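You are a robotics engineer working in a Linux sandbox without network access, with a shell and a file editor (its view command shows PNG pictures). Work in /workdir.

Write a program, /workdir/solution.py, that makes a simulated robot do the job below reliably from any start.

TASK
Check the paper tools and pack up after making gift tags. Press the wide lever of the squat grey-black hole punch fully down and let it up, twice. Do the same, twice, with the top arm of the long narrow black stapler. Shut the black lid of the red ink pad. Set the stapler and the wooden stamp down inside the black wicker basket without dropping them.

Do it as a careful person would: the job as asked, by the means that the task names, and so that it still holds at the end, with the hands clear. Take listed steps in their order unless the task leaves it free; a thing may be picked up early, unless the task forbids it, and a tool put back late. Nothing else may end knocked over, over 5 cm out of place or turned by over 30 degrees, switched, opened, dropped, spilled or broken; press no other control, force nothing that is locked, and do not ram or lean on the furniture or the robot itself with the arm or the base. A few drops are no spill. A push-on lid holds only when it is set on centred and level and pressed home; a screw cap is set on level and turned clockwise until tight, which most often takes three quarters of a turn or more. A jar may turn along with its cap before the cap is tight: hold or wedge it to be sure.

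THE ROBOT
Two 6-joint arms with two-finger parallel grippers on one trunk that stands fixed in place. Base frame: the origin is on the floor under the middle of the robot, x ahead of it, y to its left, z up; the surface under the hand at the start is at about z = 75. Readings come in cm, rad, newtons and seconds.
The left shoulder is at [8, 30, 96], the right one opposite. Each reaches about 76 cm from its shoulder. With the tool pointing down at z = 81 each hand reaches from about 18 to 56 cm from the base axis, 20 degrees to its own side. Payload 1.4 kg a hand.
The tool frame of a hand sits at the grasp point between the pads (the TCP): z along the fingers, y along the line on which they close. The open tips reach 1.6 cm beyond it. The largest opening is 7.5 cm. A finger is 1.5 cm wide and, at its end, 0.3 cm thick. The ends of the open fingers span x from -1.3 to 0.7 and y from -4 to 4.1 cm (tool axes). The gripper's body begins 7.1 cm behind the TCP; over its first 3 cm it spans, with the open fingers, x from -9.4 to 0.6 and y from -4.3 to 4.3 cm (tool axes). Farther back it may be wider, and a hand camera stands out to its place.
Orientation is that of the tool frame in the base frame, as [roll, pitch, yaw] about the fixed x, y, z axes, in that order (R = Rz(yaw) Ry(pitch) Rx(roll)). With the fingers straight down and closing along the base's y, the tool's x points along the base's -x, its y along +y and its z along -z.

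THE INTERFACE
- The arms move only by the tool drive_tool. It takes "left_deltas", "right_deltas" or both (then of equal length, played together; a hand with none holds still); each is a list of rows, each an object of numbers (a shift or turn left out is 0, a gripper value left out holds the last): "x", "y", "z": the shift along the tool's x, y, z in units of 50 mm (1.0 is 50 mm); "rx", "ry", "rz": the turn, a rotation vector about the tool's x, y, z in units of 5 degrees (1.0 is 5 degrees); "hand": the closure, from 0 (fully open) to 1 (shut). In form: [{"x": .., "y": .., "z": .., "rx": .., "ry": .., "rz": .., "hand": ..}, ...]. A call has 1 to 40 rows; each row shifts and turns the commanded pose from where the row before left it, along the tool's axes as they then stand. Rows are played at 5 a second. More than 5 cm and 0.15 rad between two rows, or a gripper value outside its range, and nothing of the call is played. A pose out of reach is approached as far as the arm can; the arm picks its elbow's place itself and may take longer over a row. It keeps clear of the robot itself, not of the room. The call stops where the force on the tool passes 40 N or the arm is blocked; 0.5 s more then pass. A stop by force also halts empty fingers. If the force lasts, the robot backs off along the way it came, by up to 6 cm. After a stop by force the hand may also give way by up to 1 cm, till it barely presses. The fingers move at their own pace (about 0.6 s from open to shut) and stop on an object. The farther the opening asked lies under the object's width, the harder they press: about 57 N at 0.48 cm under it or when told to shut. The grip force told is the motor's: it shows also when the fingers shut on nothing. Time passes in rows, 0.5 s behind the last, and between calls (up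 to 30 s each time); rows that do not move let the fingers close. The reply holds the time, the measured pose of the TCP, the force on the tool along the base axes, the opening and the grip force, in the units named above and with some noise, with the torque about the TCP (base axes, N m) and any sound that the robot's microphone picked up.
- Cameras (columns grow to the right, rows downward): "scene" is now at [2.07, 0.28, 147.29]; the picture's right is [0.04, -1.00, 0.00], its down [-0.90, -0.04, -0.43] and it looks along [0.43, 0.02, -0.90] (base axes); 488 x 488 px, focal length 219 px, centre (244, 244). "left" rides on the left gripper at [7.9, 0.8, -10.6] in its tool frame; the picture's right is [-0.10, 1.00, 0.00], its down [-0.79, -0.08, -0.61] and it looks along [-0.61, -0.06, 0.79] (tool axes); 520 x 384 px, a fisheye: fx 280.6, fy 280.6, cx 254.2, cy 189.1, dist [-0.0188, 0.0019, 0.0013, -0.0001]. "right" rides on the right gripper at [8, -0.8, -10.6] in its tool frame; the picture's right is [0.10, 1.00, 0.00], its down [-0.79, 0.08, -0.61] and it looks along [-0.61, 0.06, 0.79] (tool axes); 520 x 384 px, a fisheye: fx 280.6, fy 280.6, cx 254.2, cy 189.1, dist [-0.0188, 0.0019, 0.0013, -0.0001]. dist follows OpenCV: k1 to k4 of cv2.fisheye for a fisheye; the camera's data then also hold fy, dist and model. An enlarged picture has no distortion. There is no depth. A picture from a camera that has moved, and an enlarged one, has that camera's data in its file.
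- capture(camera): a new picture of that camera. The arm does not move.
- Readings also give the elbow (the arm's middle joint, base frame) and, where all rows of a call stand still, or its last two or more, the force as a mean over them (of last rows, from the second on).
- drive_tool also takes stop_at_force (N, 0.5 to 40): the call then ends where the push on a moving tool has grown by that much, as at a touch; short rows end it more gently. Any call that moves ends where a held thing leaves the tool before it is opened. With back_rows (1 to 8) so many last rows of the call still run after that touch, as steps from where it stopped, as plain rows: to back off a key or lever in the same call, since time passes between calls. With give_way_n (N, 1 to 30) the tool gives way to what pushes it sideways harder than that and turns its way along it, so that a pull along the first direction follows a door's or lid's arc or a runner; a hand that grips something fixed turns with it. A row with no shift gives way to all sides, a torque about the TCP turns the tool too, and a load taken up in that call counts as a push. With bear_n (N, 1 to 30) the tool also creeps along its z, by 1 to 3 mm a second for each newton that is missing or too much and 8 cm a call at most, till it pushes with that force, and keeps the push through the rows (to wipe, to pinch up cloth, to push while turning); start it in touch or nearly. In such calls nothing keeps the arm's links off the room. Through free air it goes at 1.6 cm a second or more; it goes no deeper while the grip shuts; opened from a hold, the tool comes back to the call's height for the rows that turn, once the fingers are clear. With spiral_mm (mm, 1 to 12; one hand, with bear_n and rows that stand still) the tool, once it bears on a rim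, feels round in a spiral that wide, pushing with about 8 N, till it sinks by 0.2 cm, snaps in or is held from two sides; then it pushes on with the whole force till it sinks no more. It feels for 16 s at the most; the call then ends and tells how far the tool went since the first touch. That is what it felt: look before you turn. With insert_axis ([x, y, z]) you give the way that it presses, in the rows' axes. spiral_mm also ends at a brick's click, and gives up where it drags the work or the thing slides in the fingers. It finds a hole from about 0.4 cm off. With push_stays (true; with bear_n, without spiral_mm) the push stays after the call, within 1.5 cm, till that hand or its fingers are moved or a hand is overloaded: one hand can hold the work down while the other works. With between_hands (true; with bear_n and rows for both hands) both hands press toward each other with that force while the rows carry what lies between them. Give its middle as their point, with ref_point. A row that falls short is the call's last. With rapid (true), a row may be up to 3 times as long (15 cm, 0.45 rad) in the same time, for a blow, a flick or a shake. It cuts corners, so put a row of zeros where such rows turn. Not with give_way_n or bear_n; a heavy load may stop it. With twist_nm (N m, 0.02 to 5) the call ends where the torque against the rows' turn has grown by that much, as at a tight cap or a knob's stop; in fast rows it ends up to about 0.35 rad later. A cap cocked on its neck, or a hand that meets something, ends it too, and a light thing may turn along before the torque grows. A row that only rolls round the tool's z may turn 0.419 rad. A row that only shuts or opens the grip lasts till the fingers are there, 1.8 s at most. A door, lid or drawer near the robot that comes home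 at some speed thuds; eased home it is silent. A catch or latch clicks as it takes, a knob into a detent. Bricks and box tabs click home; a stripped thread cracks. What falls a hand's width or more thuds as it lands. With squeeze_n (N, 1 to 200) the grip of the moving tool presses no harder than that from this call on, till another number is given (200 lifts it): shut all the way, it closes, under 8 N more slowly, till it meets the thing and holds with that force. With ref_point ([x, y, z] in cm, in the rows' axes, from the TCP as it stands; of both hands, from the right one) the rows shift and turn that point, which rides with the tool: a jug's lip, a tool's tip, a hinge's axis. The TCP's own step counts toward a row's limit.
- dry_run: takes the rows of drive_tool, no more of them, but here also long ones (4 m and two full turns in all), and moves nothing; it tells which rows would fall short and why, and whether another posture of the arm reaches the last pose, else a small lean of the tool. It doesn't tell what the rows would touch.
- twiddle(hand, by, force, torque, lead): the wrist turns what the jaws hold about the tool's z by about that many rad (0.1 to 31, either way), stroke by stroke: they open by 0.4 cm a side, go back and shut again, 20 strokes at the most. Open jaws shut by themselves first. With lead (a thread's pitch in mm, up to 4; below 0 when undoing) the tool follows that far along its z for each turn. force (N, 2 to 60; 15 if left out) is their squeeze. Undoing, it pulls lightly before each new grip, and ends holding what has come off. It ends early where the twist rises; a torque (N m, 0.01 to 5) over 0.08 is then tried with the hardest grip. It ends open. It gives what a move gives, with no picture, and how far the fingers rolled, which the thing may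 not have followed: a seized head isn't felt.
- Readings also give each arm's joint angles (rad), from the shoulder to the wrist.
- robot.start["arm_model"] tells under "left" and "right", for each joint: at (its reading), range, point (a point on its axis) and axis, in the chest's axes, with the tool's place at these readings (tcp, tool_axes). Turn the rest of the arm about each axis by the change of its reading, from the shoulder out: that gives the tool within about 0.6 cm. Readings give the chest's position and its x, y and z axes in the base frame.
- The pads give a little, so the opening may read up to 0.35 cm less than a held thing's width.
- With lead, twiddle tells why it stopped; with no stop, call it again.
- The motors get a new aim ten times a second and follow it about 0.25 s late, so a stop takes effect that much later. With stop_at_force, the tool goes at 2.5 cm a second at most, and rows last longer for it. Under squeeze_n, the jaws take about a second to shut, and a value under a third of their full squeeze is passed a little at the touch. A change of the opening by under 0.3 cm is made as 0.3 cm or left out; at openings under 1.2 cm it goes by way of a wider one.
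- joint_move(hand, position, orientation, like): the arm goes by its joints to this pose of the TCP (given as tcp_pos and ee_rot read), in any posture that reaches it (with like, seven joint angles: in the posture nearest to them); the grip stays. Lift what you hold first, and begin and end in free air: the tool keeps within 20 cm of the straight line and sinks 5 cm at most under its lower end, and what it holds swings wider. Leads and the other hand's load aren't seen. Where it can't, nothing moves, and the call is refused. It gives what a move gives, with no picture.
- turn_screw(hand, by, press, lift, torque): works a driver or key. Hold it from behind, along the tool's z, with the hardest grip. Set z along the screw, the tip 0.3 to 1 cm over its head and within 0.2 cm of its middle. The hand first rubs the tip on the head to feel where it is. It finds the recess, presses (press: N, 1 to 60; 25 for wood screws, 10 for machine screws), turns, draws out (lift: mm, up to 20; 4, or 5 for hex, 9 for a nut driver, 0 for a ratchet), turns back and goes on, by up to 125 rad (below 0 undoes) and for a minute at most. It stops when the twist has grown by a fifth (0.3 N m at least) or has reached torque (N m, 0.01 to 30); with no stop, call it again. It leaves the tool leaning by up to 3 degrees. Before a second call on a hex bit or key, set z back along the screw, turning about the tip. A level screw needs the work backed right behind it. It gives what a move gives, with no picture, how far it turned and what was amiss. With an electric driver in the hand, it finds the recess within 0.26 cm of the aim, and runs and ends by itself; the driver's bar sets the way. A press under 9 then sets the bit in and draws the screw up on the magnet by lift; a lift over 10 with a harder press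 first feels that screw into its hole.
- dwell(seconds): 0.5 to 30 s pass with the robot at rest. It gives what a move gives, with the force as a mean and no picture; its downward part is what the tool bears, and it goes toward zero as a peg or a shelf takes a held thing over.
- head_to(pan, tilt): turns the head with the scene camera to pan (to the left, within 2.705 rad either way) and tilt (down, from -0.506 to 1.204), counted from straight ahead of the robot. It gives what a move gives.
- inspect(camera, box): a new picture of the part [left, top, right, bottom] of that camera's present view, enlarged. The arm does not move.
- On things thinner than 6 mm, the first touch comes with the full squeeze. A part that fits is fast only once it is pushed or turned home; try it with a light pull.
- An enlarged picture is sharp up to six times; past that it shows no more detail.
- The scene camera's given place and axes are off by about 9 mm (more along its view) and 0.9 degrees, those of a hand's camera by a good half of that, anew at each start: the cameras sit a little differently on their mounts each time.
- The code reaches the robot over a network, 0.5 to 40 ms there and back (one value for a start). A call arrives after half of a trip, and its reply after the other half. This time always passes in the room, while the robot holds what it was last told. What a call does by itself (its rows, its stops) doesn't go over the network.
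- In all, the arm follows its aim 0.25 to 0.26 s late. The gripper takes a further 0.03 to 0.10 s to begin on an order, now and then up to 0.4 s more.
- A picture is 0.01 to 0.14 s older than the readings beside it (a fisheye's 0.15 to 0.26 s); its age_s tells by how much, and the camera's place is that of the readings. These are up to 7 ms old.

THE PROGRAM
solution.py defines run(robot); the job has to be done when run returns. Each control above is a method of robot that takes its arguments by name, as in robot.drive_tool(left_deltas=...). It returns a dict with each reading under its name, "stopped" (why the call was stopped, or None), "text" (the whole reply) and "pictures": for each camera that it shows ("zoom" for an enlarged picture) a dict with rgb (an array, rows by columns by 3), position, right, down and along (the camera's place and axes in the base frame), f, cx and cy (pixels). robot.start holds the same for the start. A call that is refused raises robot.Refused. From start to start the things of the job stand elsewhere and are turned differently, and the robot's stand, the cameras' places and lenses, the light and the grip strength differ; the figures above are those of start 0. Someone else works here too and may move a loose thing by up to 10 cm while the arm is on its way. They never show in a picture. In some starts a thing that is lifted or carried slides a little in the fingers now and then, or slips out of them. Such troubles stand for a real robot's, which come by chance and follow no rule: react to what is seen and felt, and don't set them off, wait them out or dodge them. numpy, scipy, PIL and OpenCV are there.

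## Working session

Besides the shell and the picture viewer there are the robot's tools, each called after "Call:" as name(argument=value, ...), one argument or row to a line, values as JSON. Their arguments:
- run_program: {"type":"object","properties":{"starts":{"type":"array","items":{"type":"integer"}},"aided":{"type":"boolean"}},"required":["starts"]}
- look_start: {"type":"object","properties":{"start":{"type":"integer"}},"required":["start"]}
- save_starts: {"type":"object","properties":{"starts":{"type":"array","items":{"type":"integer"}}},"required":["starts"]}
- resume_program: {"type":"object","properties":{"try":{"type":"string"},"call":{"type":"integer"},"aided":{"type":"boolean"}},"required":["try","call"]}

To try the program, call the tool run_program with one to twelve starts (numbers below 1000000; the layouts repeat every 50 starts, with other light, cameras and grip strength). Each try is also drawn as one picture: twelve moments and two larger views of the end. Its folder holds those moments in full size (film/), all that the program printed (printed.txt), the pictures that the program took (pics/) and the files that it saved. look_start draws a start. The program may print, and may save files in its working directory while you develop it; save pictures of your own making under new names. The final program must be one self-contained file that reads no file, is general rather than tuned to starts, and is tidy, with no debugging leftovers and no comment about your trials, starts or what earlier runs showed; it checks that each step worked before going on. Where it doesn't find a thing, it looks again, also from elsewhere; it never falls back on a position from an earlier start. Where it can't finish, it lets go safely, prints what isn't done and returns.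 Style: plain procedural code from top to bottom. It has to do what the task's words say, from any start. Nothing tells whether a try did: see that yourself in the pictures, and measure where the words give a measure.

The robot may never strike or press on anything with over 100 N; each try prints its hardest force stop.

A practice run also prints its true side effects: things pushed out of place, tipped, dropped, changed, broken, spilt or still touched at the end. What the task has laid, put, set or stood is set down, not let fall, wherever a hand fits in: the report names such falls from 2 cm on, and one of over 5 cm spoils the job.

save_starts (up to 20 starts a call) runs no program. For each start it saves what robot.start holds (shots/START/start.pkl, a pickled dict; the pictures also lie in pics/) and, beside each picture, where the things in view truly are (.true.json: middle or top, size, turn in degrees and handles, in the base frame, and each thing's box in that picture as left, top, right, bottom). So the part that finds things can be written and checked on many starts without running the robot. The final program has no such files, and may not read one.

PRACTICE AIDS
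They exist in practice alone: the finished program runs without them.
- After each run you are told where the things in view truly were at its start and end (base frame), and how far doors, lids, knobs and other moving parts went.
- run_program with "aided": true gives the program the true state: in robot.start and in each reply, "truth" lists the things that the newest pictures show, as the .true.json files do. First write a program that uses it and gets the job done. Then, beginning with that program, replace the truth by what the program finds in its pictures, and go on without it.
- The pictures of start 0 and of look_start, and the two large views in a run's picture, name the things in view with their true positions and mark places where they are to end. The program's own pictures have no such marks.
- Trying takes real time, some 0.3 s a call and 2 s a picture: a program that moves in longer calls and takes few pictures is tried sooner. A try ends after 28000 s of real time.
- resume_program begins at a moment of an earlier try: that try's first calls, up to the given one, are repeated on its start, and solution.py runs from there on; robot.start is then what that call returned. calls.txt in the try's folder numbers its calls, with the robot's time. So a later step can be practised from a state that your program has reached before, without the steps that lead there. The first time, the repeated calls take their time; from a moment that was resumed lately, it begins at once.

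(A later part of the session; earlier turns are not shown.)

```bash
cd /workdir; sed -n 1,330p dev/p2_see.py
```

```text
# ---------------------------------------------------------------- the things' shapes
# A shape is a list of convex parts, each given by its corners. The origin is under the
# middle of the foot. x points to the punch's grip, the stapler's hinge, the pad's hinge.

LID_HINGE, LID_LENGTH, LID_THICK = np.array([3.6, 0.0, 1.0]), 6.95, 0.8
BASKET_FOOT, BASKET_RIM, BASKET_HEIGHT, BASKET_FLOOR = np.array([16.3, 11.2]), np.array([18.4, 13.4]), 14.2, 0.6
KNOB = np.array([0.0, 0.0, 5.8])


def slab(x_from, x_to, half_width, radius, *heights):
    """A rectangle with round corners at each of the heights."""
    return np.array([[x + way * radius * np.cos(a), side * (half_width - radius + radius * np.sin(a)), z]
                     for x, way in ((x_to - radius, 1), (x_from + radius, -1)) for side in (1, -1)
                     for a in np.radians([0, 30, 60, 90]) for z in heights])


def rings(*radius_and_height):
    return np.array([[r * np.cos(a), r * np.sin(a), z] for r, z in radius_and_height
                     for a in np.radians(np.arange(0, 360, 20))])


def stapler_shape():
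    arm = [[x, side * share * half, low + (top - low) * rise]
           for x, half, low, top in [(-6.8, 0.8, 4.2, 5.3), (-6.2, 1.48, 4.4, 5.75), (-4.5, 1.67, 4.3, 5.9),
                                     (0, 1.77, 3.85, 5.6), (4, 1.66, 3.45, 4.85), (6.7, 1.56, 2.95, 4.15),
                                     (7.2, 1.0, 2.8, 3.7)]
           for side in (1, -1) for share, rise in ((1, 0), (1, 0.55), (0.75, 0.9), (0.35, 1))]
    foot = np.vstack([slab(-7.5, 7.5, 1.9, 1.2, 0.15, 0.45), slab(-7.3, 7.3, 1.7, 1.2, 0.7)])
    return [foot, slab(3.8, 6.6, 1.3, 0.2, 0.5, 3.2), np.array(arm)]


def punch_shape():
    cuts = [[[x + bulge * (1 - share ** 2), side * share * 5.3, top - drop] for side in (1, -1)
             for share, drop in ((1, 0.9), (1, 0.35), (0.8, 0.05), (0.45, 0), (0.15, 0))]
            for x, top, bulge in [(-2.95, 4.3, 0), (-0.7, 5.8, 0), (2.15, 6.9, 0), (4.3, 7.3, 0.3)]]
    foot = np.vstack([slab(-5.25, 5.25, 5.75, 1.05, 0.15, 1.05), slab(-5, 5, 5.5, 1.05, 1.4)])
    return [foot, slab(-4.5, -0.5, 5.0, 0.4, 1, 3.6)] + [np.array(a + b) for a, b in zip(cuts, cuts[1:])]


def pad_shape(lid_angle):
    tray = np.vstack([slab(-3.55, 3.55, 5.5, 0.4, 0.05, 1.0), slab(-3.1, 3.1, 5.05, 0.1, 1.35)])
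    lid = slab(-LID_LENGTH, 0.05, 5.45, 0.4, 0, LID_THICK)
    return [tray, lid @ about(1, lid_angle).T + LID_HINGE]


def stamp_shape():
    knob = rings((0.62, 4.0), (1.42, 5.7), (1.41, 6.3), (1.32, 6.6), (1.08, 6.87), (0.7, 7.08), (0.25, 7.2))
    return [slab(-2.6, 2.6, 1.6, 0.15, 0.2, 1.6), rings((0.62, 1.6), (0.62, 4.2)), knob]


def basket_shape():
    return [np.vstack([slab(-16.4, 16.4, 11.35, 2.1, 0.2), slab(-18.4, 18.4, 13.4, 2.35, 13.0, 13.8),
                       slab(-17.9, 17.9, 12.9, 2.35, BASKET_HEIGHT)])]


def finger_shape(width):
    """Both fingers as the hand's camera sees them, in tool axes."""
    parts = []
    for side in (1, -1):
        cuts = [[[x, side * (width / 2 + y), z] for x, y in ((near, inner), (near, outer), (far, inner), (far, inner + 0.15))]
                for z, near, far, inner, outer in [(1.56, 0.4, -0.5, 0.16, 0.27), (0.99, 0.58, -0.46, -0.03, 0.29),
                                                   (-1.44, 0.68, -2.27, -0.03, 0.63), (-4.47, 0.64, -5.79, 0.31, 1.92),
                                                   (-6.01, 0.72, -9.0, 0.3, 2.43)]]
        parts += [np.array(a + b) for a, b in zip(cuts, cuts[1:])]
    return parts


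SHAPES = {BASKET: basket_shape(), PAD: pad_shape(np.radians(100)), PUNCH: punch_shape(),
          STAPLER: stapler_shape(), STAMP: stamp_shape()}
COLOURS = {BASKET: ["weave"], STAMP: ["wood"], **dict.fromkeys((PAD, PUNCH, STAPLER), ["solid", "dark"])}

# Ways to rest on the table: the rotation and the origin's height. The first is upright.
UPRIGHT = (np.eye(3), 0.0)
RESTS = {STAPLER: [UPRIGHT, (about(0, np.pi / 2), 1.9), (about(0, -np.pi / 2), 1.9)],
         STAMP: [UPRIGHT, (about(0, np.radians(92)), 1.65), (about(1, np.radians(104)), 2.9)]}


def new_thing(name, x, y, yaw, rest=UPRIGHT):
    return {"name": name, "shape": SHAPES[name], "colours": COLOURS[name], "slack": 2.5 if name == BASKET else 1,
            "pos": np.array([x, y, TABLE + rest[1]]), "rot": about(2, yaw) @ rest[0], "rest": rest[1], "level": TABLE}


def with_lid(pad, angle):
    return dict(pad, shape=pad_shape(angle), lid=angle)


def resting_at(thing, level):
    return dict(thing, pos=np.r_[thing["pos"][:2], level + thing["rest"]])


def parts_of(thing):
    return [part @ thing["rot"].T + thing["pos"] for part in thing["shape"]]


def middle_of(thing):
    corners = np.vstack(thing["shape"])
    return thing["pos"] + thing["rot"] @ (corners.min(0) + corners.max(0)) / 2


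def top_of(thing):
    corners = np.vstack(parts_of(thing))
    return corners[corners[:, 2] > corners[:, 2].max() - 1].mean(0)


def shifted(thing, x, y, yaw):
    """A copy of the thing, slid over the table and turned about its middle."""
    middle, spin = middle_of(thing), about(2, yaw)
    return dict(thing, pos=middle + spin @ (thing["pos"] - middle) + [x, y, 0], rot=spin @ thing["rot"])


def is_upright(thing):
    return thing["rot"][2, 2] > 0.9


# ---------------------------------------------------------------- pictures

def project(view, points):
    """Pixel places of points in the base frame."""
    offset = points - view["position"]
    x, y, z = offset @ view["right"], offset @ view["down"], offset @ view["along"]
    if view.get("model") == "fisheye":
        aside = np.hypot(x, y) + 1e-9
        angle = np.arctan2(aside, z)
        scale = angle * np.polyval(np.r_[view["dist"][::-1], 1], angle ** 2) / aside
    else:
        scale = 1 / np.maximum(z, 1e-3)
    return np.stack([view["cx"] + view["f"] * scale * x, view["cy"] + view.get("fy", view["f"]) * scale * y], -1)


def sample(image, pixels, outside=np.nan):
    return map_coordinates(image, [pixels[..., 1], pixels[..., 0]], order=1, cval=outside)


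def pixels_per_cm(view, point):
    return view["f"] / np.linalg.norm(point - view["position"], axis=-1)


def corrected(view, error, pivot):
    """The view with its camera turned by error[3:] about the pivot and shifted by error[:3]."""
    spin = turn(error[3:])
    return dict(view, position=pivot + spin @ (view["position"] - pivot) + error[:3],
                right=spin @ view["right"], down=spin @ view["down"], along=spin @ view["along"])


def colour_maps(rgb):
    """How much each pixel is yellow cloth, wood, red ink, dark, wicker, or anything solid but wood."""
    image = cv2.GaussianBlur(rgb.astype(np.float32), (0, 0), 0.7)
    red, green, blue = np.moveaxis(image, -1, 0)
    hue = np.degrees(np.arctan2(1.732 * (green - blue), 2 * red - green - blue))
    bright = image.max(2)
    chroma = bright - image.min(2)
    saturation = chroma / (bright + 8)
    # Overexposed wood turns as yellow as the cloth, but stays paler.
    glaring_wood = np.minimum.reduce([ramp(red, 225, 245), ramp(green - blue, 150, 120), ramp(hue, 54, 50)])
    plain_cloth = (hue > 40) & (hue < 70) & (saturation > 0.5) & (bright > 90) & (bright < 248)
    hue -= np.clip(np.median(hue[plain_cloth]), 46, 54) if plain_cloth.sum() > 500 else 49
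    redder = np.maximum(ramp(hue, -6, -12), glaring_wood)
    yellow = np.minimum(red, green) - blue
    yellow_near = cv2.dilate(yellow, np.ones((5, 5), np.uint8))
    cloth = np.minimum.reduce([ramp(yellow / np.maximum(yellow_near, 1), 0.3, 0.7), ramp(saturation, 0.38, 0.5),
                               1 - redder, ramp(hue, 26, 18), ramp(yellow, 18, 38)])
    wood = np.minimum.reduce([redder, ramp(hue, -28, -23), ramp(chroma, 28, 45), ramp(saturation, 0.24, 0.32)])
    solid = np.clip(1 - cloth - wood, 0, 1) * ramp(np.minimum(red, green), 200, 170)
    light = bright / np.percentile(bright, 90)
    dark = np.maximum(ramp(light, 0.7, 0.45) * (1 - cloth), ramp(light, 0.52, 0.34))
    return {"cloth": cloth, "wood": wood, "solid": solid, "dark": dark,
            "red": ramp(hue, -36, -41) * ramp(hue, -75, -65) * ramp(chroma, 40, 60),
            "weave": cv2.morphologyEx(np.minimum(solid + wood, 1), cv2.MORPH_CLOSE, np.ones((7, 7), np.uint8))}


def with_grey(view, basket):
    """The view with one more map: the stapler differs from the basket's purplish floor only by its grey tint."""
    red, green, blue = np.moveaxis(cv2.GaussianBlur(view["rgb"].astype(np.float32), (0, 0), 1.0), -1, 0)
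    tint = (green - (red + blue) / 2) / (green + 10)
    floor = grid(np.arange(-14, 15), np.arange(-9, 10), [BASKET_FLOOR]) @ basket["rot"].T + basket["pos"]
    floor_tints = sample(np.where(view["hidden"], np.nan, tint), project(view, floor))
    tint -= np.nanmedian(np.r_[floor_tints, 0])
    return dict(view, grey=ramp(tint, 0.012, 0.036) * ramp(tint, 0.15, 0.1))


def silhouette(view, parts, margin):
    """A mask of what convex parts cover in the picture, grown by the margin in cm."""
    mask = np.zeros(view["rgb"].shape[:2], np.uint8)
    for part in parts:
        if ((part - view["position"]) @ view["along"]).min() > 1:
            hull = cv2.convexHull(np.clip(project(view, part), -3000, 3000).round().astype(np.int32))
            cv2.fillConvexPoly(mask, hull, 1)
            cv2.polylines(mask, [hull], True, 1, int(2 * margin * pixels_per_cm(view, part.mean(0))) + 1)
    return mask > 0


def own_hand_mask(view, pos, rot, width):
    """Where a hand's camera sees its own gripper, or nothing at all."""
    body = [grid([x, x - 3.3], [y, y + 3.7], [-6, -9]) for x in (0.6, -2.7, -6) for y in (-7.4, -3.7, 0, 3.7)]
    heels = [grid([0.7, -6], [side * (width / 2 + 0.4), side * (width / 2 + 2.9)], [-4.6, -6]) for side in (1, -1)]
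    mask = silhouette(view, [part @ rot.T + pos for part in finger_shape(width) + body + heels], 0.3)
    rows, columns = np.indices(mask.shape)
    return mask | (np.hypot(columns - view["cx"], rows - view["cy"]) > 0.97 * view["f"])


def robot_mask(job, view):
    """Where the arms stand in a picture from the head."""
    mask = np.zeros(view["rgb"].shape[:2], np.uint8)
    for hand in HANDS:
        pos, rot = pose_of(job, hand)
        balls = np.vstack([hand_points(opening_of(job, hand)), job["load"][hand]])
        centres, radii = arm_points(hand, pos[None], rot[None], balls)
        upper_arm = np.linspace(SWING_AXIS[hand], links_for(hand, joints_for(hand, pos, rot))[0], 8)
        for centre, radius in zip(np.vstack([centres[0], upper_arm]), np.r_[radii, [5.0] * 8]):
            depth = (centre - view["position"]) @ view["along"]
            if depth > 5:
                place = np.clip(project(view, centre), -5000, 5000).astype(int).tolist()
                cv2.circle(mask, place, int((radius + 1.8) * view["f"] / depth), 1, -1)
    return mask > 0


def head_view(job, points, margin):
    """An enlarged picture from the head that holds the points, with a margin in cm."""
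    whole = job["head_picture"]
    places = project(whole, points)
    half = np.ptp(places, axis=0).max() / 2 + margin * pixels_per_cm(whole, points.mean(0))
    middle = (places.min(0) + places.max(0)) / 2
    size = np.array(whole["rgb"].shape[1::-1])
    box = np.r_[np.clip(middle - half, 0, size - 12), np.clip(middle + half, 12, size)].astype(int).tolist()
    view = job["robot"].inspect(camera="scene", box=box)["pictures"]["zoom"]
    view = dict(view, position=view["position"] + job["head_error"])
    return dict(view, hidden=robot_mask(job, view), **colour_maps(view["rgb"]))


# ---------------------------------------------------------------- fitting shapes to pictures

def outline(thing, eye, count):
    """Points on the thing's outline as seen from the eye, with their outward directions."""
    parts = parts_of(thing)
    sight = middle_of(thing) - eye
    distance = np.linalg.norm(sight)
    across = unit(np.cross(sight, [0.01, 1, 0.02]))
    axes = np.array([across, np.cross(sight / distance, across), sight / distance ** 2])
    flat = [(part - eye) @ axes.T for part in parts]
    flat = [corners[:, :2] / np.maximum(corners[:, 2:], 0.05) for corners in flat]
    hulls = [cv2.convexHull(corners.astype(np.float32), returnPoints=False)[:, 0] for corners in flat]
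    step = cv2.arcLength(cv2.convexHull(np.vstack(flat).astype(np.float32)), True) / count
    points, normals = [], []
    for index, (part, corners, hull) in enumerate(zip(parts, flat, hulls)):
        sides = corners[np.roll(hull, -1)] - corners[hull]
        run = np.r_[0, np.cumsum(np.linalg.norm(sides, axis=1))]
        along = np.arange(step / 2, run[-1], step)
        side = np.searchsorted(run, along, "right") - 1
        share = ((along - run[side]) / np.diff(run)[side])[:, None]
        normal = unit(sides[side][:, ::-1] * [1, -1])
        beside = corners[hull[side]] + share * sides[side] + 0.25 * normal
        free = np.ones(len(along), bool)
        for other in range(len(parts)):
            if other != index:
                rim = flat[other][hulls[other]]
                edge, offset = np.roll(rim, -1, 0) - rim, beside[:, None] - rim
                free &= (edge[:, 0] * offset[..., 1] - edge[:, 1] * offset[..., 0] < 0).any(1)
        points.append((part[hull[side]] * (1 - share) + part[np.roll(hull, -1)[side]] * share)[free])
        normals.append(normal[free] @ axes[:2])
    return np.vstack(points), np.vstack(normals)


def colour_of(view, thing):
    """The maps in which the thing stands out, with NaN wherever the view is blocked."""
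    return [np.where(view["hidden"], np.nan, view[colour]).astype(np.float32) for colour in thing["colours"]]


def likeness(view, colour, thing, shifts, band, count=70):
    """For each shift of the thing, how well its colour ends at its outline (0 to 1), within band cm."""
    points, normals = outline(thing, view["position"], count)
    inside, outside = (project(view, points + side * band * normals + shifts[:, None]) for side in (-1, 1))
    contrast = [sample(image, inside) * (1 - 0.7 * np.nan_to_num(sample(image, outside), nan=0.5)) for image in colour]
    return np.nan_to_num(np.max(contrast, 0), nan=0.4).mean(1)


def edge_gaps(view, colour, points, normals, reach):
    """Per outline point: pixels outward to the nearest edge, if one was found, if the place is in sight,
    and how the gap closes when the point shifts."""
    places = project(view, points)
    outward = unit(project(view, points + 0.05 * normals) - places)
    steps = np.arange(-reach - 3, reach + 3.01, 0.5)
    profiles = np.array([sample(image, places[:, None] + steps[:, None] * outward[:, None]) for image in colour])
    kernel = np.r_[np.linspace(0.3, 1, 6), 0, -np.linspace(1, 0.3, 6)] / 3.9
    fall = (np.lib.stride_tricks.sliding_window_view(profiles, 13, 2) @ kernel).max(0)
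    steps = steps[6:-6]
    in_sight = ~np.isnan(fall[:, len(steps) // 2])
    fall = np.nan_to_num(fall)
    best = np.argmax(fall * (1 - 0.3 * np.abs(steps) / reach), 1)
    peak = np.clip(best, 1, len(steps) - 2)
    before, at, after = (fall[np.arange(len(peak)), peak + k] for k in (-1, 0, 1))
    gaps = steps[peak] + 0.5 * np.clip((after - before) / (2 * np.maximum(2 * at - before - after, 1e-3)), -1, 1)
    slopes = np.stack([((project(view, points + 0.01 * axis) - places) * outward).sum(1) for axis in np.eye(3)], 1)
    return gaps, (at > 0.5) & (best == peak) & in_sight, in_sight, slopes / 0.01


def refine(view, thing, camera_doubt=(0,) * 6, thing_doubt=(3, 3, 0.3), error=(0,) * 6):
    """Fit the thing's place (x, y, yaw) and the camera's error (a shift, and a turn about the thing's top)
    to the edges in the view. The doubts tell how far each may be off.
    Gives the thing, the view put right, and the error."""
    doubt = np.maximum(np.r_[camera_doubt, thing_doubt], 1e-5)
    change, pivot, colour = np.r_[error, 0.0, 0.0, 0.0], top_of(thing), colour_of(view, thing)
    for reach_cm in (1.0, 1.0, 0.7, 0.7, 0.5, 0.5, 0.35, 0.35, 0.35):
        seen_from, trial = corrected(view, change[:6], pivot), shifted(thing, *change[6:])
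        points, normals = outline(trial, seen_from["position"], 140)
        scale = thing["slack"] * pixels_per_cm(seen_from, middle_of(trial))
        reach = max(reach_cm * scale, 2.5)
        gaps, found, _, slopes = edge_gaps(seen_from, colour, points, normals, reach)
        jacobian = np.c_[-slopes, -np.cross(points - pivot - change[:3], slopes),
                         slopes[:, :2], np.cross(points - middle_of(trial), slopes)[:, 2]]
        weights = found / (1 + (gaps / (0.4 * reach)) ** 2) ** 2 / (0.2 * scale) ** 2
        change += np.linalg.solve(np.diag(doubt ** -2) + jacobian.T @ (jacobian * weights[:, None]),
                                  jacobian.T @ (weights * gaps) - change / doubt ** 2)
    return shifted(thing, *change[6:]), corrected(view, change[:6], pivot), change[:6]


def agreement(view, thing, tolerance=0.25):
    """The share of the thing's outline in sight that lies on an edge, and the share that is in sight."""
    points, normals = outline(thing, view["position"], 140)
    allowed = max(tolerance * thing["slack"] * pixels_per_cm(view, middle_of(thing)), 1.2)
    gaps, found, in_sight, _ = edge_gaps(view, colour_of(view, thing), points, normals, 2 * allowed)
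    return (found * np.exp(-(gaps / allowed) ** 2 / 2)).sum() / max(in_sight.sum(), 1), in_sight.mean()


def search_near(view, thing, distance, angle):
    """The best match for the thing within a distance and an angle of where it is thought to be."""
    colour = colour_of(view, thing)
    steps = np.arange(-distance, distance + 0.01, 0.5)
    shifts = grid(steps, steps, [0])
    best = []
```

```bash
cd /workdir; sed -n 331,607p dev/p2_see.py
```

```text
    for yaw in np.radians(np.arange(-angle, angle + 1, 5)):
        scores = likeness(view, colour, shifted(thing, 0, 0, yaw), shifts, 0.45)
        scores -= 0.03 * np.linalg.norm(shifts, axis=1) / distance + 0.05 * abs(yaw)
        best.append((scores.max(), *shifts[scores.argmax(), :2], yaw))
    return shifted(thing, *max(best)[1:])


def search_table(job, view, thing):
    """The best matches for a thing anywhere on the table, in any direction, best first."""
    colour = colour_of(view, thing)
    big = thing["name"] == BASKET
    step, band = (1.6, 1.3) if big else (0.5, 0.4) if thing["name"] == STAMP else (0.8, 0.65)
    middle = middle_of(thing)
    spots = grid(np.arange(22, 86, step), np.arange(-56, 66, step), [middle[2]])
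    spots = spots[table_room(job, spots) > -1]
    patch = int(pixels_per_cm(view, spots.mean(0)) * (8 if big else 1.5)) + 1
    key, least = (view["red"], 0.1) if thing.get("lid") else (np.nan_to_num(colour[0]), 0.45)
    spots = spots[sample(cv2.blur(key, (patch, patch)), project(view, spots), 0) > least]
    tiles = np.unique(np.floor(spots / 20), axis=0, return_inverse=True)[1].ravel()
    matches = []
    for tile in np.unique(tiles):
        here = spots[tiles == tile]
        for yaw in np.radians(np.arange(0, 180, 6) if big else np.arange(0, 360, 10)):
            trial = shifted(thing, *(here.mean(0) - middle)[:2], yaw)
            scores = likeness(view, colour, trial, here - here.mean(0), band)
            matches.append((scores.max(), *(here[scores.argmax()] - middle)[:2], yaw))
    best = []
    for match in sorted(matches, reverse=True):
        if len(best) < 3 and all(np.hypot(match[1] - m[1], match[2] - m[2]) > 4 for m in best):
            best.append(match)
    return [(score, shifted(thing, x, y, yaw)) for score, x, y, yaw in best]


# ---------------------------------------------------------------- keeping track of the table

ROOM_ORIGIN, ROOM_SIZE = np.array([5.0, -75.0, TABLE]), (100, 151, 46)  # a grid of 1 cm cells


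def table_room(job, points):
    """How far points lie inside the table's edge."""
    return map_coordinates(job["table"], np.moveaxis((points - ROOM_ORIGIN)[..., :2], -1, 0), order=1, mode="nearest")


def floor_cells():
    return (grid(np.arange(ROOM_SIZE[0]), np.arange(ROOM_SIZE[1]), [0]) + ROOM_ORIGIN).reshape(*ROOM_SIZE[:2], 3)


def map_table(job):
    """Find the cloth-covered top in the head's whole picture."""
    view = job["head_picture"]
    cloth = sample(colour_maps(view["rgb"])["cloth"], project(view, floor_cells()), 0) > 0.7
    cloth = cv2.morphologyEx(cloth.astype(np.uint8), cv2.MORPH_OPEN, np.ones((3, 3), np.uint8))
    top = np.zeros(cloth.shape, np.uint8)
    if cloth.any():
        cv2.fillConvexPoly(top, cv2.convexHull(cv2.findNonZero(cloth)), 1)
    job["table"] = distance_transform_edt(top) - distance_transform_edt(1 - top)


def map_clutter(job, view):
    """Distances to whatever else stands on the table, taken to be as tall as it looks."""
    other = (view["solid"] + view["wood"] > 0.6) & ~view["hidden"]
    for thing in job["things"].values():
        other &= ~silhouette(view, parts_of(thing), 6.0 if thing["name"] == BASKET else 1.2)
    other = cv2.morphologyEx(other.astype(np.float32), cv2.MORPH_OPEN, np.ones((5, 5), np.uint8))
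    other = cv2.dilate(other, np.ones((3, 3), np.uint8))
    cells = floor_cells()
    standing, height = job["table"] > 3, np.zeros(ROOM_SIZE[:2])
    for level in range(9):
        standing &= sample(other, project(view, cells + level * UP), 0) > 0.5
        height += standing
    height[standing] = 40
    filled = np.arange(ROOM_SIZE[2]) < height[..., None]
    filled[-1, -1, 0] = True
    job["clutter"] = distance_transform_edt(~filled).astype(np.float32) - 0.5


def without(view, things):
    """The view with these things counted as blocking it."""
    hidden = view["hidden"].copy()
    for thing in things:
        hidden |= silhouette(view, parts_of(thing), 0.3)
    return dict(view, hidden=hidden)


def ink_shown(view, pad):
    ink = grid(np.linspace(-2.4, 2.4, 7), np.linspace(-4, 4, 7), [1.35]) @ pad["rot"].T + pad["pos"]
    return sample(view["red"], project(view, ink), 0).mean()


def merit(view, thing, tolerance=0.25):
    """How well a thing fits a view from the head; a pad has to show as much ink as its lid leaves bare."""
    score, in_sight = agreement(view, thing, tolerance)
    if thing["name"] == PAD:
        score *= 1 - ramp(abs(ink_shown(view, thing) - ramp(thing["lid"], 0.15, 0.7)), 0.3, 1)
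    return score * ramp(in_sight, 0.2, 0.4)


def lid_fitted(view, pad):
    """The pad with the angle of its lid as it shows in the view."""
    trials = [with_lid(pad, angle) for angle in np.radians(np.r_[0, 4:150:6])]
    trials = [refine(view, trial)[0] for trial in sorted(trials, key=lambda trial: -merit(view, trial, 0.4))[:4]]
    return max(trials, key=lambda trial: merit(view, trial, 0.15))


def fit_from_head(view, thing, distance, angle):
    """The best fit within a distance and an angle of where the thing is thought to be."""
    guess = search_near(view, thing, distance, angle)
    fits = [refine(view, shifted(guess, x, y, 0))[0] for x, y in ((0, 0), (0.6, 0), (-0.6, 0), (0, 0.6), (0, -0.6))]
    return max(fits, key=lambda fit: agreement(view, fit, 0.15)[0])


def level_head(job, view, basket):
    """The basket's size in the picture tells how high the head's camera really is. Gives the view put right."""
    fit, levelled, error = refine(view, fit_from_head(view, basket, 3.0, 10), (0, 0, 1.5, 0, 0, 0))
    if merit(levelled, fit) < 0.7:
        return view
    job["head_error"] = error[:3]
    return levelled


def inspected(job, thing, known):
    """Fit a thing, both ways round, to an enlarged picture from the head. Gives the merit and the thing."""
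    view = without(head_view(job, np.vstack(parts_of(thing)), 5.0), known)
    if thing["name"] == BASKET and not job["head_error"].any():
        view = level_head(job, view, thing)
    fits = [fit_from_head(view, shifted(thing, 0, 0, yaw), 3.0, 10) for yaw in (0, np.pi)]
    if thing["name"] == PAD:
        fits = [lid_fitted(view, fit) for fit in fits]
    best = fits[int(merit(view, fits[1], 0.15) > merit(view, fits[0], 0.15) + 0.02)]
    return merit(view, best), best


def ways_to_lie(name):
    """The thing in each state in which it may be found, the likeliest first."""
    if name == PAD:
        return [with_lid(new_thing(PAD, 0, 0, 0), angle) for angle in np.radians([100, 0])]
    return [new_thing(name, 0, 0, 0, rest) for rest in RESTS.get(name, [UPRIGHT])]


def best_match(job, view, starts, judge, best=(0, None)):
    """Search the view for each of the starts until the judge finds a match good. Gives the merit and the thing."""
    for start in starts:
        for likely, match in search_table(job, view, start) if best[0] < 0.75 else ():
            if likely > 0.55 and best[0] < 0.75:
                score, thing = judge(match)
                best = max(best, (score - 0.1 * (not is_upright(thing)), thing), key=lambda fit: fit[0])
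    return best


def discover(job, view, name, before=None, least=0.58):
    """Find a thing where it was before, else anywhere on the table, upright or fallen over. None if it isn't seen."""
    known = on_table(job)
    score, thing = best_match(job, without(view, known), ways_to_lie(name), lambda match: inspected(job, match, known),
                              inspected(job, before, known) if before else (0, None))
    return thing if score > least else None


def find_in_basket(job, name):
    """The thing on the basket's floor, or None."""
    basket = job["things"][BASKET]
    mouth = slab(-17, 17, 12, 2, BASKET_HEIGHT) @ basket["rot"].T + basket["pos"]
    view = head_view(job, mouth, 1.0)
    view = with_grey(dict(view, hidden=view["hidden"] | ~silhouette(view, [mouth], 0)), basket)

    def judge(match):
        fit = refine(view, match)[0]
        return merit(view, fit, 0.35) * (basket_depth(basket, middle_of(fit)) > 2), fit

    level, colours = TABLE + BASKET_FLOOR, ["wood", "grey"] if name == STAMP else ["grey"]
    starts = [dict(resting_at(start, level), level=level, colours=colours) for start in ways_to_lie(name)]
    score, thing = best_match(job, view, starts, judge)
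    return thing if score > 0.5 else None


def locate(job, names):
    """Bring the places of these things up to date, from the head; those not found are forgotten.
    Gives the view of the table."""
    view = head_view(job, grid([26, 84], [-46, 60], [TABLE]), 0)
    things, doubtful = job["things"], {}
    for name in names:
        doubtful[name] = dict(resting_at(things.pop(name), TABLE), level=TABLE, colours=COLOURS[name]) if name in things else None
        if doubtful[name]:
            clear = without(view, on_table(job))
            thing = fit_from_head(clear, doubtful[name], 1.5, 5)
            if merit(clear, thing) > 0.75:
                things[name] = thing
                del doubtful[name]
    for name, before in doubtful.items():
        thing = discover(job, view, name, before)
        if thing:
            things[name] = thing
    for name, (pos, rot, length) in job["packed"].items() if BASKET in things else ():
        axes = things[BASKET]["rot"] @ about(2, np.pi * (things[BASKET]["rot"][:, 0] @ length < 0))
        things[name] = dict(things[name], pos=things[BASKET]["pos"] + axes @ pos, rot=axes @ rot)
    return view


def on_table(job):
    return [thing for name, thing in job["things"].items() if name not in job["packed"]]


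def note_packed(job, thing):
    """Remember how a thing lies in the basket, so that it can be moved along with it."""
    basket = job["things"][BASKET]
    job["things"][thing["name"]] = thing
    job["packed"][thing["name"]] = ((thing["pos"] - basket["pos"]) @ basket["rot"], basket["rot"].T @ thing["rot"],
                                    basket["rot"][:, 0])


def camera_mount(view, pos, rot, width):
    """How well the open fingers' outline fits, and how far it shows the camera to sit off its given place."""
    fingers = {"shape": finger_shape(width), "colours": ["dark"], "slack": 1, "pos": pos, "rot": rot}
    steps = np.arange(-1.8, 1.81, 0.3)
    shifts = grid(steps, steps[2:-2], steps) @ rot.T
    shift = shifts[likeness(view, [view["dark"]], fingers, shifts, 0.2).argmax()]
    view = dict(view, position=view["position"] - shift, hidden=np.zeros(view["dark"].shape, bool))
    _, view, error = refine(view, fingers, (0.6, 0.6, 0.6, 0, 0, 0), (0, 0, 0))
    return agreement(view, fingers, 0.1)[0], rot.T @ (error[:3] - shift)


def hand_view(job, hand):
    """A picture from a hand's camera, taken once the arm has come to rest."""
    drive(job, hand, [STILL])
    view = job["robot"].capture(camera=hand)["pictures"][hand]
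    view = dict(view, **colour_maps(view["rgb"]))
    pos, rot = pose_of(job, hand)
    width = opening_of(job, hand)
    if width > WIDE_OPEN - 0.3:
        job["mount"][hand] = max(job["mount"][hand], camera_mount(view, pos, rot, width), key=lambda fit: fit[0])
    view["position"] = view["position"] + rot @ job["mount"][hand][1]
    view["hidden"] = own_hand_mask(view, pos, rot, width)
    return with_grey(view, job["things"][BASKET]) if BASKET in job["things"] else view


def fit_from_hand(view, thing, tool_rot):
    """Fit a thing near its expected place to a hand's view. A hand held out sideways sags below its
    reading, so the thing may seem to float. Gives the merit and the thing as placed for the readings."""
    thing, sag = resting_at(thing, thing["level"]), 0.35 + 1.1 * (1 - tool_rot[2, 2] ** 2)
    fits = []
    for drop in sag * np.array([-0.5, 0.3, 1.1, 1.9]):
        guess = search_near(dict(view, position=view["position"] - drop * UP), thing, 4.5, 15)
        fit, seen_from, error = refine(view, guess, (0, 0, sag, 0.07, 0.07, 0), error=(0, 0, -drop, 0, 0, 0))
        score, in_sight = agreement(seen_from, fit)
        score = score * ramp(in_sight, 0.3, 0.5) - 0.015 * (error[2] / sag) ** 2
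        fits.append((score, resting_at(fit, thing["level"] - error[2])))
    return max(fits, key=lambda fit: fit[0])


def sight_from_hand(job, hand, thing):
    """The thing as the hand's camera finds it, the other way round if that fits better, or None."""
    view, rot = hand_view(job, hand), pose_of(job, hand)[1]
    score, seen = fit_from_hand(view, thing, rot)
    if score < 0.8 and thing["name"] in (PUNCH, STAPLER):
        other_score, other = fit_from_hand(view, shifted(thing, 0, 0, np.pi), rot)
        if other_score > score + 0.08:
            score, seen = other_score, other
    return seen if score > 0.5 else None


def last_look(job, hand, thing):
    """From close by: how far the thing lies from where it was seen, or None if it has been moved."""
    view, fits = hand_view(job, hand), []
    for distance in (1.0, 8.0):
        guess = search_near(view, thing, distance, 0)
        fit, seen_from, error = refine(view, guess, (0, 0, 0.4, 0.03, 0.03, 0), (1, 1, 0.05))
        score, in_sight = agreement(seen_from, fit, 0.3)
        fits.append((score * ramp(in_sight, 0.1, 0.35), top_of(fit) - error[:3] - top_of(thing)))
    score, shift = max(fits, key=lambda fit: fit[0])
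    return shift * ramp(score, 0.5, 1.0) if score > 0.45 and np.linalg.norm(shift) < 1.6 else None


def align_head(job, expected, seen):
    """Shift the head's picture of the table toward where the hands find things."""
    job["head_misses"].append(job["head_error"] + (middle_of(seen) - middle_of(expected)) * [1, 1, 0])
    shift = np.median(job["head_misses"], axis=0) - job["head_error"]
    job["head_error"] = job["head_error"] + shift
    job["things"] = {name: dict(thing, pos=thing["pos"] + shift) for name, thing in job["things"].items()}
```

```bash
cd /workdir; cat dev/p3_plan.py
```

```text
# ---------------------------------------------------------------- room to move

OUT_OF_QUESTION = 100.0  # poses that cost this much are out of reach or run into something
OWN_BODY = np.array([[[-40, -60, 0], [16.5, 60, 87]], [[-5, -38, 0], [13, 38, 100]]])  # the stand and the shoulders


def box_distance(points, low, high):
    beyond = np.maximum(low - points, points - high)
    return np.linalg.norm(np.maximum(beyond, 0), axis=-1) + np.minimum(beyond.max(-1), 0)


def basket_depth(basket, points):
    """How far points lie inside the outer face of the basket's wall."""
    local = (points - basket["pos"]) @ basket["rot"]
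    half = BASKET_FOOT + (BASKET_RIM - BASKET_FOOT) * ramp(local[..., 2:], 0, BASKET_HEIGHT) - 2
    return 2 - box_distance(local[..., :2], -half, half)


def distance_to(thing, points):
    local = (points - thing["pos"]) @ thing["rot"]
    if thing["name"] != BASKET:
        return np.min([box_distance(local, part.min(0), part.max(0)) for part in thing["shape"]], 0)
    aside, above = np.abs(basket_depth(thing, points) - 0.6) - 0.6, local[..., 2] - BASKET_HEIGHT
    wall = np.where(above > 0, np.hypot(np.maximum(aside, 0), above), aside)
    handle = np.hypot(np.abs(local[..., 0]) - 17.8, np.hypot(local[..., 1], np.maximum(above, 0)) - 5.3) - 0.6
    return np.minimum(wall, np.maximum(handle, -above))


def all_but(job, name):
    return [thing for thing in job["things"].values() if thing["name"] != name]


def clutter_distance(job, points):
    return map_coordinates(job["clutter"], np.moveaxis(points - ROOM_ORIGIN, -1, 0), order=1, mode="nearest")


def crowding(job, hand, pos, rot, things, width, load=NO_LOAD, margin=0.0):
    """The cost of tool poses for coming near things, clutter, the table or the robot's body."""
    centres, radii = arm_points(hand, pos, rot, np.vstack([load, hand_points(width)]))
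    doubt = np.minimum(0.06 * np.linalg.norm(centres - pos[:, None], axis=-1), 1.0)
    gaps = np.min([box_distance(centres, low, high) for low, high in OWN_BODY], 0)
    for thing in things:
        near = np.linalg.norm(centres - middle_of(thing), axis=-1) < (34 if thing["name"] == BASKET else 17)
        gaps[near] = np.minimum(gaps[near], distance_to(thing, centres[near]))
    gaps -= radii
    height = (centres[..., 2] - TABLE - radii - doubt)[:, len(load):].min(1)
    clutter = (clutter_distance(job, centres) - radii - doubt).min(1)
    return (3 * np.maximum(2 + margin - (gaps - doubt).min(1), 0) ** 2 + 8 * np.maximum(1 - height, 0) ** 2
            + 1.5 * np.clip(2 + margin - clutter, 0, 6) ** 2 + OUT_OF_QUESTION * ((gaps.min(1) < 0.1) | (height < 0)))


def strain(job, hand, pos, rot, *surroundings):
    """The cost of tool poses: for joints near their ends, and for crowding."""
    room = joint_room(joints_for(hand, pos, rot))
    cost = 5 * ramp(room, 0.2, 0.02) ** 2 + OUT_OF_QUESTION * (room < 0.02) * (1.02 - room)
    cost[room > 0] += crowding(job, hand, pos[room > 0], rot[room > 0], *surroundings)
    return cost


def raised(hand, pos, rot, lifts):
    """Poses above the given one, pitched or drawn in no more than the joints demand."""
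    pitch, back = grid(np.radians(np.arange(0, 61, 3)), np.arange(0, 15, 1.5)).T
    outward = about(2, bearing(hand, pos))[:, 0]
    rots = turn(pitch[:, None] * np.cross(outward, UP)) @ rot
    places = pos + np.multiply.outer(lifts, UP)[:, None] - back[:, None] * outward
    wanted = np.clip(joint_room(joints_for(hand, pos[None], rot[None]))[0], 0.02, 0.08)
    room = joint_room(joints_for(hand, places, np.broadcast_to(rots, places.shape + (3,))))
    best = (6 * pitch + 0.7 * back + 300 * np.maximum(wanted - room, 0)).argmin(1)
    return places[np.arange(len(lifts)), best], rots[best]


def swing(hand, first, last):
    """Poses from first to last with the joints turning evenly, and without a dip on the way."""
    ends = joints_for(hand, np.array([first[0], last[0]]), np.array([first[1], last[1]]))
    count = int(max(np.linalg.norm(last[0] - first[0]) / 2.5, np.abs(ends[1] - ends[0]).max() / 0.1)) + 2
    pos, rot = pose_for(hand, np.linspace(ends[0], ends[1], count))
    pos[:, 2] = np.maximum(pos[:, 2], np.linspace(first[0][2], last[0][2], count))
    return pos, rot


def plan_route(job, hand, goal, things):
    """Up, across and down to the goal, no higher than needed. Gives the cost and the poses."""
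    start, width, load = job["aim"][hand], opening_of(job, hand), job["load"][hand]
    routes = []
    for level in TABLE + np.arange(0, 38, 3):
        (up_pos, up_rot), (down_pos, down_rot) = (
            raised(hand, *end, np.linspace(0, level - end[0][2], int((level - end[0][2]) / 3) + 2)
                   if level > end[0][2] else np.zeros(1)) for end in (start, goal))
        across = swing(hand, (up_pos[-1], up_rot[-1]), (down_pos[-1], down_rot[-1]))
        pos, rot = within_reach(hand, np.concatenate([up_pos[1:], across[0][1:], down_pos[-2::-1]]),
                                np.concatenate([up_rot[1:], across[1][1:], down_rot[-2::-1]]))
        length = np.linalg.norm(np.diff(np.vstack([start[0], pos]), axis=0), axis=1).sum()
        margin = min(0.25 * np.linalg.norm(goal[0] - start[0]), 2.5)
        cost = (0.4 * crowding(job, hand, pos, rot, things, width, load).sum()
                + 0.5 * crowding(job, hand, across[0] - 0.5 * margin * UP, across[1], things, width, load, margin).max())
        routes.append((cost + 0.15 * length, list(zip(pos, rot))))
    return min(routes, key=lambda route: route[0])


# ---------------------------------------------------------------- choosing poses

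# For each lever: where to press, a point on its axis, and how far it turns about y.
LEVERS = {PUNCH: (np.array([3.5, 0, 7.15]), np.array([-2.9, 0, 3.4]), np.radians(16)),
          STAPLER: (np.array([-4.3, 0, 5.9]), np.array([5.85, 0, 2.4]), np.radians(-9))}


def plan_look(job, hand, thing, rot):
    """A pose close to the thing from which the hand's camera sees it whole, away from where it failed to."""
    back, aside, away, up = grid([-2, 0, 2, 4], [-4, 0, 4], np.arange(5, 19, 1.5), [0, 3, 6]).T
    pos = middle_of(thing) + np.c_[-back, aside, -away] @ rot.T + up[:, None] * UP
    corners = np.vstack([part[::5] for part in parts_of(thing)])
    rays = corners - (pos + rot @ CAMERA)[:, None]
    slope = -(rays @ rot[:, 0]) / (rays @ rot[:, 2])
    unseen = (slope < 0.08) | (slope > 1.4)
    for other in all_but(job, thing["name"]):
        unseen |= (distance_to(other, corners - np.multiply.outer(np.arange(0.2, 1, 0.15), rays)) < 0.3).any(0)
    cost = strain(job, hand, pos, np.tile(rot, (len(pos), 1, 1)), all_but(job, None), WIDE_OPEN, NO_LOAD, 1.5)
    cost += 25 * unseen.mean(1) + 0.6 * np.linalg.norm(pos - middle_of(thing), axis=1) + 0.4 * np.abs(aside)
    for tried in job["poor_looks"]:
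        cost += 10 * ramp(np.linalg.norm(pos - tried, axis=1), 7, 0)
    return pos[cost.argmin()], rot


def plan_press(job, hand, name):
    """How to stand the shut fingers on a lever: under the wrist, so that the push goes straight down."""
    thing = job["things"][name]
    grip, axis, angle = LEVERS[name]
    top, bottom = (thing["pos"] + thing["rot"] @ (axis + about(1, a) @ (grip - axis)) for a in (0.0, angle))
    heading, pitch, lean = np.radians(grid(np.arange(-90, 91, 15), np.arange(-10, 46, 3), np.arange(-30, 31, 6))).T
    rot = attitude(bearing(hand, top) + heading, pitch, lean)
    pos = bottom - rot @ FINGERTIP
    wrist = links_for(hand, joints_for(hand, pos, rot))[1]
    cost = 0.04 * ((wrist - bottom)[:, :2] ** 2).sum(1) + np.abs(heading) + 4 * (1 + rot[:, 2, 2])
    cost += np.maximum(*(strain(job, hand, pos + lift * UP, rot, all_but(job, name), 0.0) for lift in (0, 4)))
    return {"cost": cost.min(), "hand": hand, "rot": rot[cost.argmin()], "thing": thing, "top": top, "bottom": bottom}


def plan_lid(job, hand, name):
    """A sweep of the shut fingers: down behind the lid, up to its edge, and round with it until it is shut."""
    pad = job["things"][name]
    angles = np.r_[pad["lid"], pad["lid"], np.linspace(pad["lid"], 0, 13)]
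    side, heading, first, last = grid([-2, 0, 2], np.radians(np.arange(-45, 46, 15)),
                                      np.radians(np.arange(0, 61, 5)), np.radians(np.arange(0, 46, 5))).T[..., None]
    pitch = last + (first - last) * angles / max(pad["lid"], 0.01)
    rot = attitude(np.arctan2(pad["rot"][1, 0], pad["rot"][0, 0]) + heading + 0 * pitch, pitch, 0 * pitch)
    lid, fingers = pad["rot"] @ about(1, angles), rot[..., 2]
    edge = pad["pos"] + pad["rot"] @ LID_HINGE + lid @ [-LID_LENGTH, 0, LID_THICK] + side[..., None] * pad["rot"][:, 1]
    steep = np.cos(pitch)[..., None]
    on_edge = (fingers * lid[..., 2]).sum(-1, keepdims=True) > 0
    pos = edge + np.where(on_edge, np.maximum(1.7 / steep, 2.2) * fingers, 2.2 * lid[..., 0])
    pos -= rot @ (FINGERTIP + [0.4, 0, 0])
    pos[:, :2] += 2.0 * ramp(pad["lid"], 0.6, 1.3) / steep[:, :2] * (pad["rot"][:, 0] - 0.08 * UP)
    pos[:, 0] -= 4.5 * fingers[:, 0]
    some = [0, 1, 2, 5, 8, 11, 14]
    cost = strain(job, hand, pos[:, some].reshape(-1, 3), rot[:, some].reshape(-1, 3, 3), all_but(job, name), 0.0)
    cost = cost.reshape(len(pos), -1).max(1) + (0.3 * np.abs(side) + 2 * np.abs(heading) + 6 * first + 4 * last)[:, 0]
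    best = cost.argmin()
    return {"cost": cost[best], "hand": hand, "rot": rot[best, 0], "sweep": list(zip(pos[best], rot[best]))}


def load_of(thing, pos, rot):
    """Balls, in tool axes, on the corners and edges of a held thing."""
    boxes = [grid(np.linspace(low[0], high[0], int((high[0] - low[0]) / 3.5) + 2), *zip(low[1:], high[1:]))
             for low, high in ((part.min(0), part.max(0)) for part in thing["shape"][::2])]
    points = (np.vstack(boxes) @ thing["rot"].T + thing["pos"] - pos) @ rot
    return np.c_[points, np.zeros(len(points))]


def hold_of(thing):
    """Where to grip a thing, and how wide it is there: the stapler across its arm, the stamp by its knob,
    and either across its body if it has fallen over."""
    if is_upright(thing):
        point, width = (np.array([0.3, 0, 4.5]), 3.5) if thing["name"] == STAPLER else (KNOB, 2.9)
        return thing["pos"] + thing["rot"] @ point, width
    if thing["name"] == STAPLER:
        point, width = [1.0, 0, 2.7], 5.0
    else:
        point, width = [0, 0, 0.9], 5.2 if abs(thing["rot"][2, 0]) < 0.5 else 3.2
    point = thing["pos"] + thing["rot"] @ point
    return np.r_[point[:2], max(point[2], thing["pos"][2] - thing["rest"] + 2.4)], width


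def plan_grasps(job, hand, thing):
    """The best grasp for each pitch of the fingers."""
    point, width = hold_of(thing)
    if thing["name"] == STAMP and is_upright(thing):
        headings, leans, lean_cost = bearing(hand, point) + np.radians(np.arange(-90, 91, 15)), np.arange(-40, 41, 10), 12
    else:
        length = thing["rot"][:, 0 if thing["name"] == STAPLER else 2]
        headings, leans, lean_cost = np.arctan2(length[1], length[0]) + [0, np.pi], np.arange(-24, 25, 4), 120
    heading, pitch, lean, depth, spare = grid(headings, np.radians(np.arange(-40, 66, 5)), np.radians(leans),
                                              [-1.2, -0.4, 0.4], [2.0, 3.4]).T
    rot = attitude(heading, pitch, lean)
    pos = point - np.einsum("nij,nj->ni", rot, np.c_[0.4 * depth - 0.35, 0 * depth, depth])
    as_now = ramp((rot * job["aim"][hand][1]).sum((1, 2)), 2.75, 2.9)
    cost = lean_cost * lean ** 2 + 2 * pitch ** 2 + 1.5 * (3.4 - spare) + 1.5 * (1 - as_now)
    cost += 3 * (depth + (1.2 if thing["name"] == STAPLER else 0.6)) ** 2
    openings = np.minimum(width + spare, WIDE_OPEN)
    for opening in np.unique(openings):
        these = np.flatnonzero(openings == opening)
        cost[these] += np.maximum(*(strain(job, hand, pos[these] - back * rot[these, :, 2], rot[these],
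                                           all_but(job, thing["name"]), opening) for back in (0, 3.5)))
    best = [np.flatnonzero(pitch == value)[cost[pitch == value].argmin()] for value in np.unique(pitch)]
    return [{"cost": cost[i], "hand": hand, "pos": pos[i], "rot": rot[i], "opening": openings[i], "width": width}
            for i in sorted(best, key=lambda i: cost[i]) if cost[i] < OUT_OF_QUESTION]


def plan_placings(job, thing, grasp, spots, spot_cost, count):
    """The best few ways to set the grasped thing down on one of the spots, the way down included."""
    hand, middle, others = grasp["hand"], middle_of(thing), all_but(job, thing["name"])
    index, yaw = grid(np.arange(len(spots)), np.radians(np.arange(0, 360, 15))).T
    index, spin = index.astype(int), about(2, yaw)
    shifts = spots[index] - [middle[0], middle[1], thing["pos"][2] - thing["rest"]]
    pos, rot = middle + shifts + spin @ (grasp["pos"] - middle), spin @ grasp["rot"]
    load, opening = load_of(thing, grasp["pos"], grasp["rot"]), grasp["width"] + 2
    liking = spot_cost(spots[index], spin @ thing["rot"])
    cost = liking + strain(job, hand, pos, rot, others, opening, load, 1.0)
    placings = []
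    for i in np.argsort(cost)[:4 * count]:
        column = raised(hand, pos[i], rot[i], np.arange(3, 19 if spots[0, 2] > TABLE else 7, 3.0))
        way_down = strain(job, hand, *column, others, opening, load, 1.0).max()
        placings.append({"cost": max(cost[i], liking[i] + way_down), "pos": pos[i], "rot": rot[i],
                         "thing": resting_at(shifted(thing, *shifts[i, :2], yaw[i]), spots[0, 2])})
    return sorted(placings, key=lambda placing: placing["cost"])[:count]


def plan_into_basket(job, thing, grasp):
    """Where in the basket to set the thing; the first thing goes toward one end, to leave room."""
    basket = job["things"][BASKET]
    spots = grid(np.arange(-12, 12.1, 2), np.arange(-6, 6.1, 2), [BASKET_FLOOR]) @ basket["rot"].T + basket["pos"]
    spots[:, 2] = TABLE + BASKET_FLOOR

    def spot_cost(places, _):
        return 4 * ramp(np.abs((places - basket["pos"]) @ basket["rot"][:, 0]), 6, 0) * (not job["packed"])

    return plan_placings(job, thing, grasp, spots, spot_cost, 2)[0]


def plan_onto_table(job, thing, grasp, count):
    """Free places on the table from which the arm on the basket's side can take the thing with ease."""
    basket = job["things"][BASKET]
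    packer = min(HANDS, key=lambda hand: np.linalg.norm(basket["pos"] - SWING_AXIS[hand]))
    spots = grid(np.arange(28, 70, 2.5), np.arange(-30, 31, 2.5), [TABLE])
    spots = spots[(table_room(job, spots) > 4) & (basket_depth(basket, spots) < -5)]
    corners = np.vstack(thing["shape"])[::4]

    def spot_cost(places, rots):
        offset = (places - SWING_AXIS[packer])[:, :2]
        askew = 1 - (unit(offset) * rots[:, :2, 0]).sum(1) ** 2
        edge = table_room(job, places[:, None] + corners @ rots.transpose(0, 2, 1)).min(1)
        return (0.03 * np.maximum(np.linalg.norm(offset, axis=1) - 42, 0) ** 2 + 3 * np.maximum(4 - edge, 0) ** 2
                + 6 * askew * (thing["name"] == STAPLER) + 6 * ramp(distance_to(basket, places + 12 * UP), 11, 3))

    return plan_placings(job, thing, grasp, spots, spot_cost, count)


def plan_direct(job, thing, hands):
    """The best grasp and placing that take the thing straight into the basket."""
    best = {"cost": np.inf}
    for hand in hands:
        for grasp in plan_grasps(job, hand, thing)[:10]:
            if grasp["cost"] < best["cost"]:
                placing = plan_into_basket(job, thing, grasp)
                if grasp["cost"] + placing["cost"] < best["cost"]:
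                    best = dict(grasp, cost=grasp["cost"] + placing["cost"], placing=placing, to_basket=True)
    return best


def plan_carry(job, hand, name):
    """Straight into the basket if that is easy, else first to a better place on the table."""
    thing = job["things"][name]
    best = plan_direct(job, thing, [hand])
    for grasp in plan_grasps(job, hand, thing)[:2]:
        if grasp["cost"] + 12 < best["cost"]:
            for placing in plan_onto_table(job, thing, grasp, 2):
                cost = grasp["cost"] + placing["cost"] + 6
                if cost < best["cost"]:
                    cost += plan_direct(job, placing["thing"], HANDS)["cost"]
                if cost < best["cost"]:
                    best = dict(grasp, cost=cost, placing=placing, to_basket=False)
    return best
```

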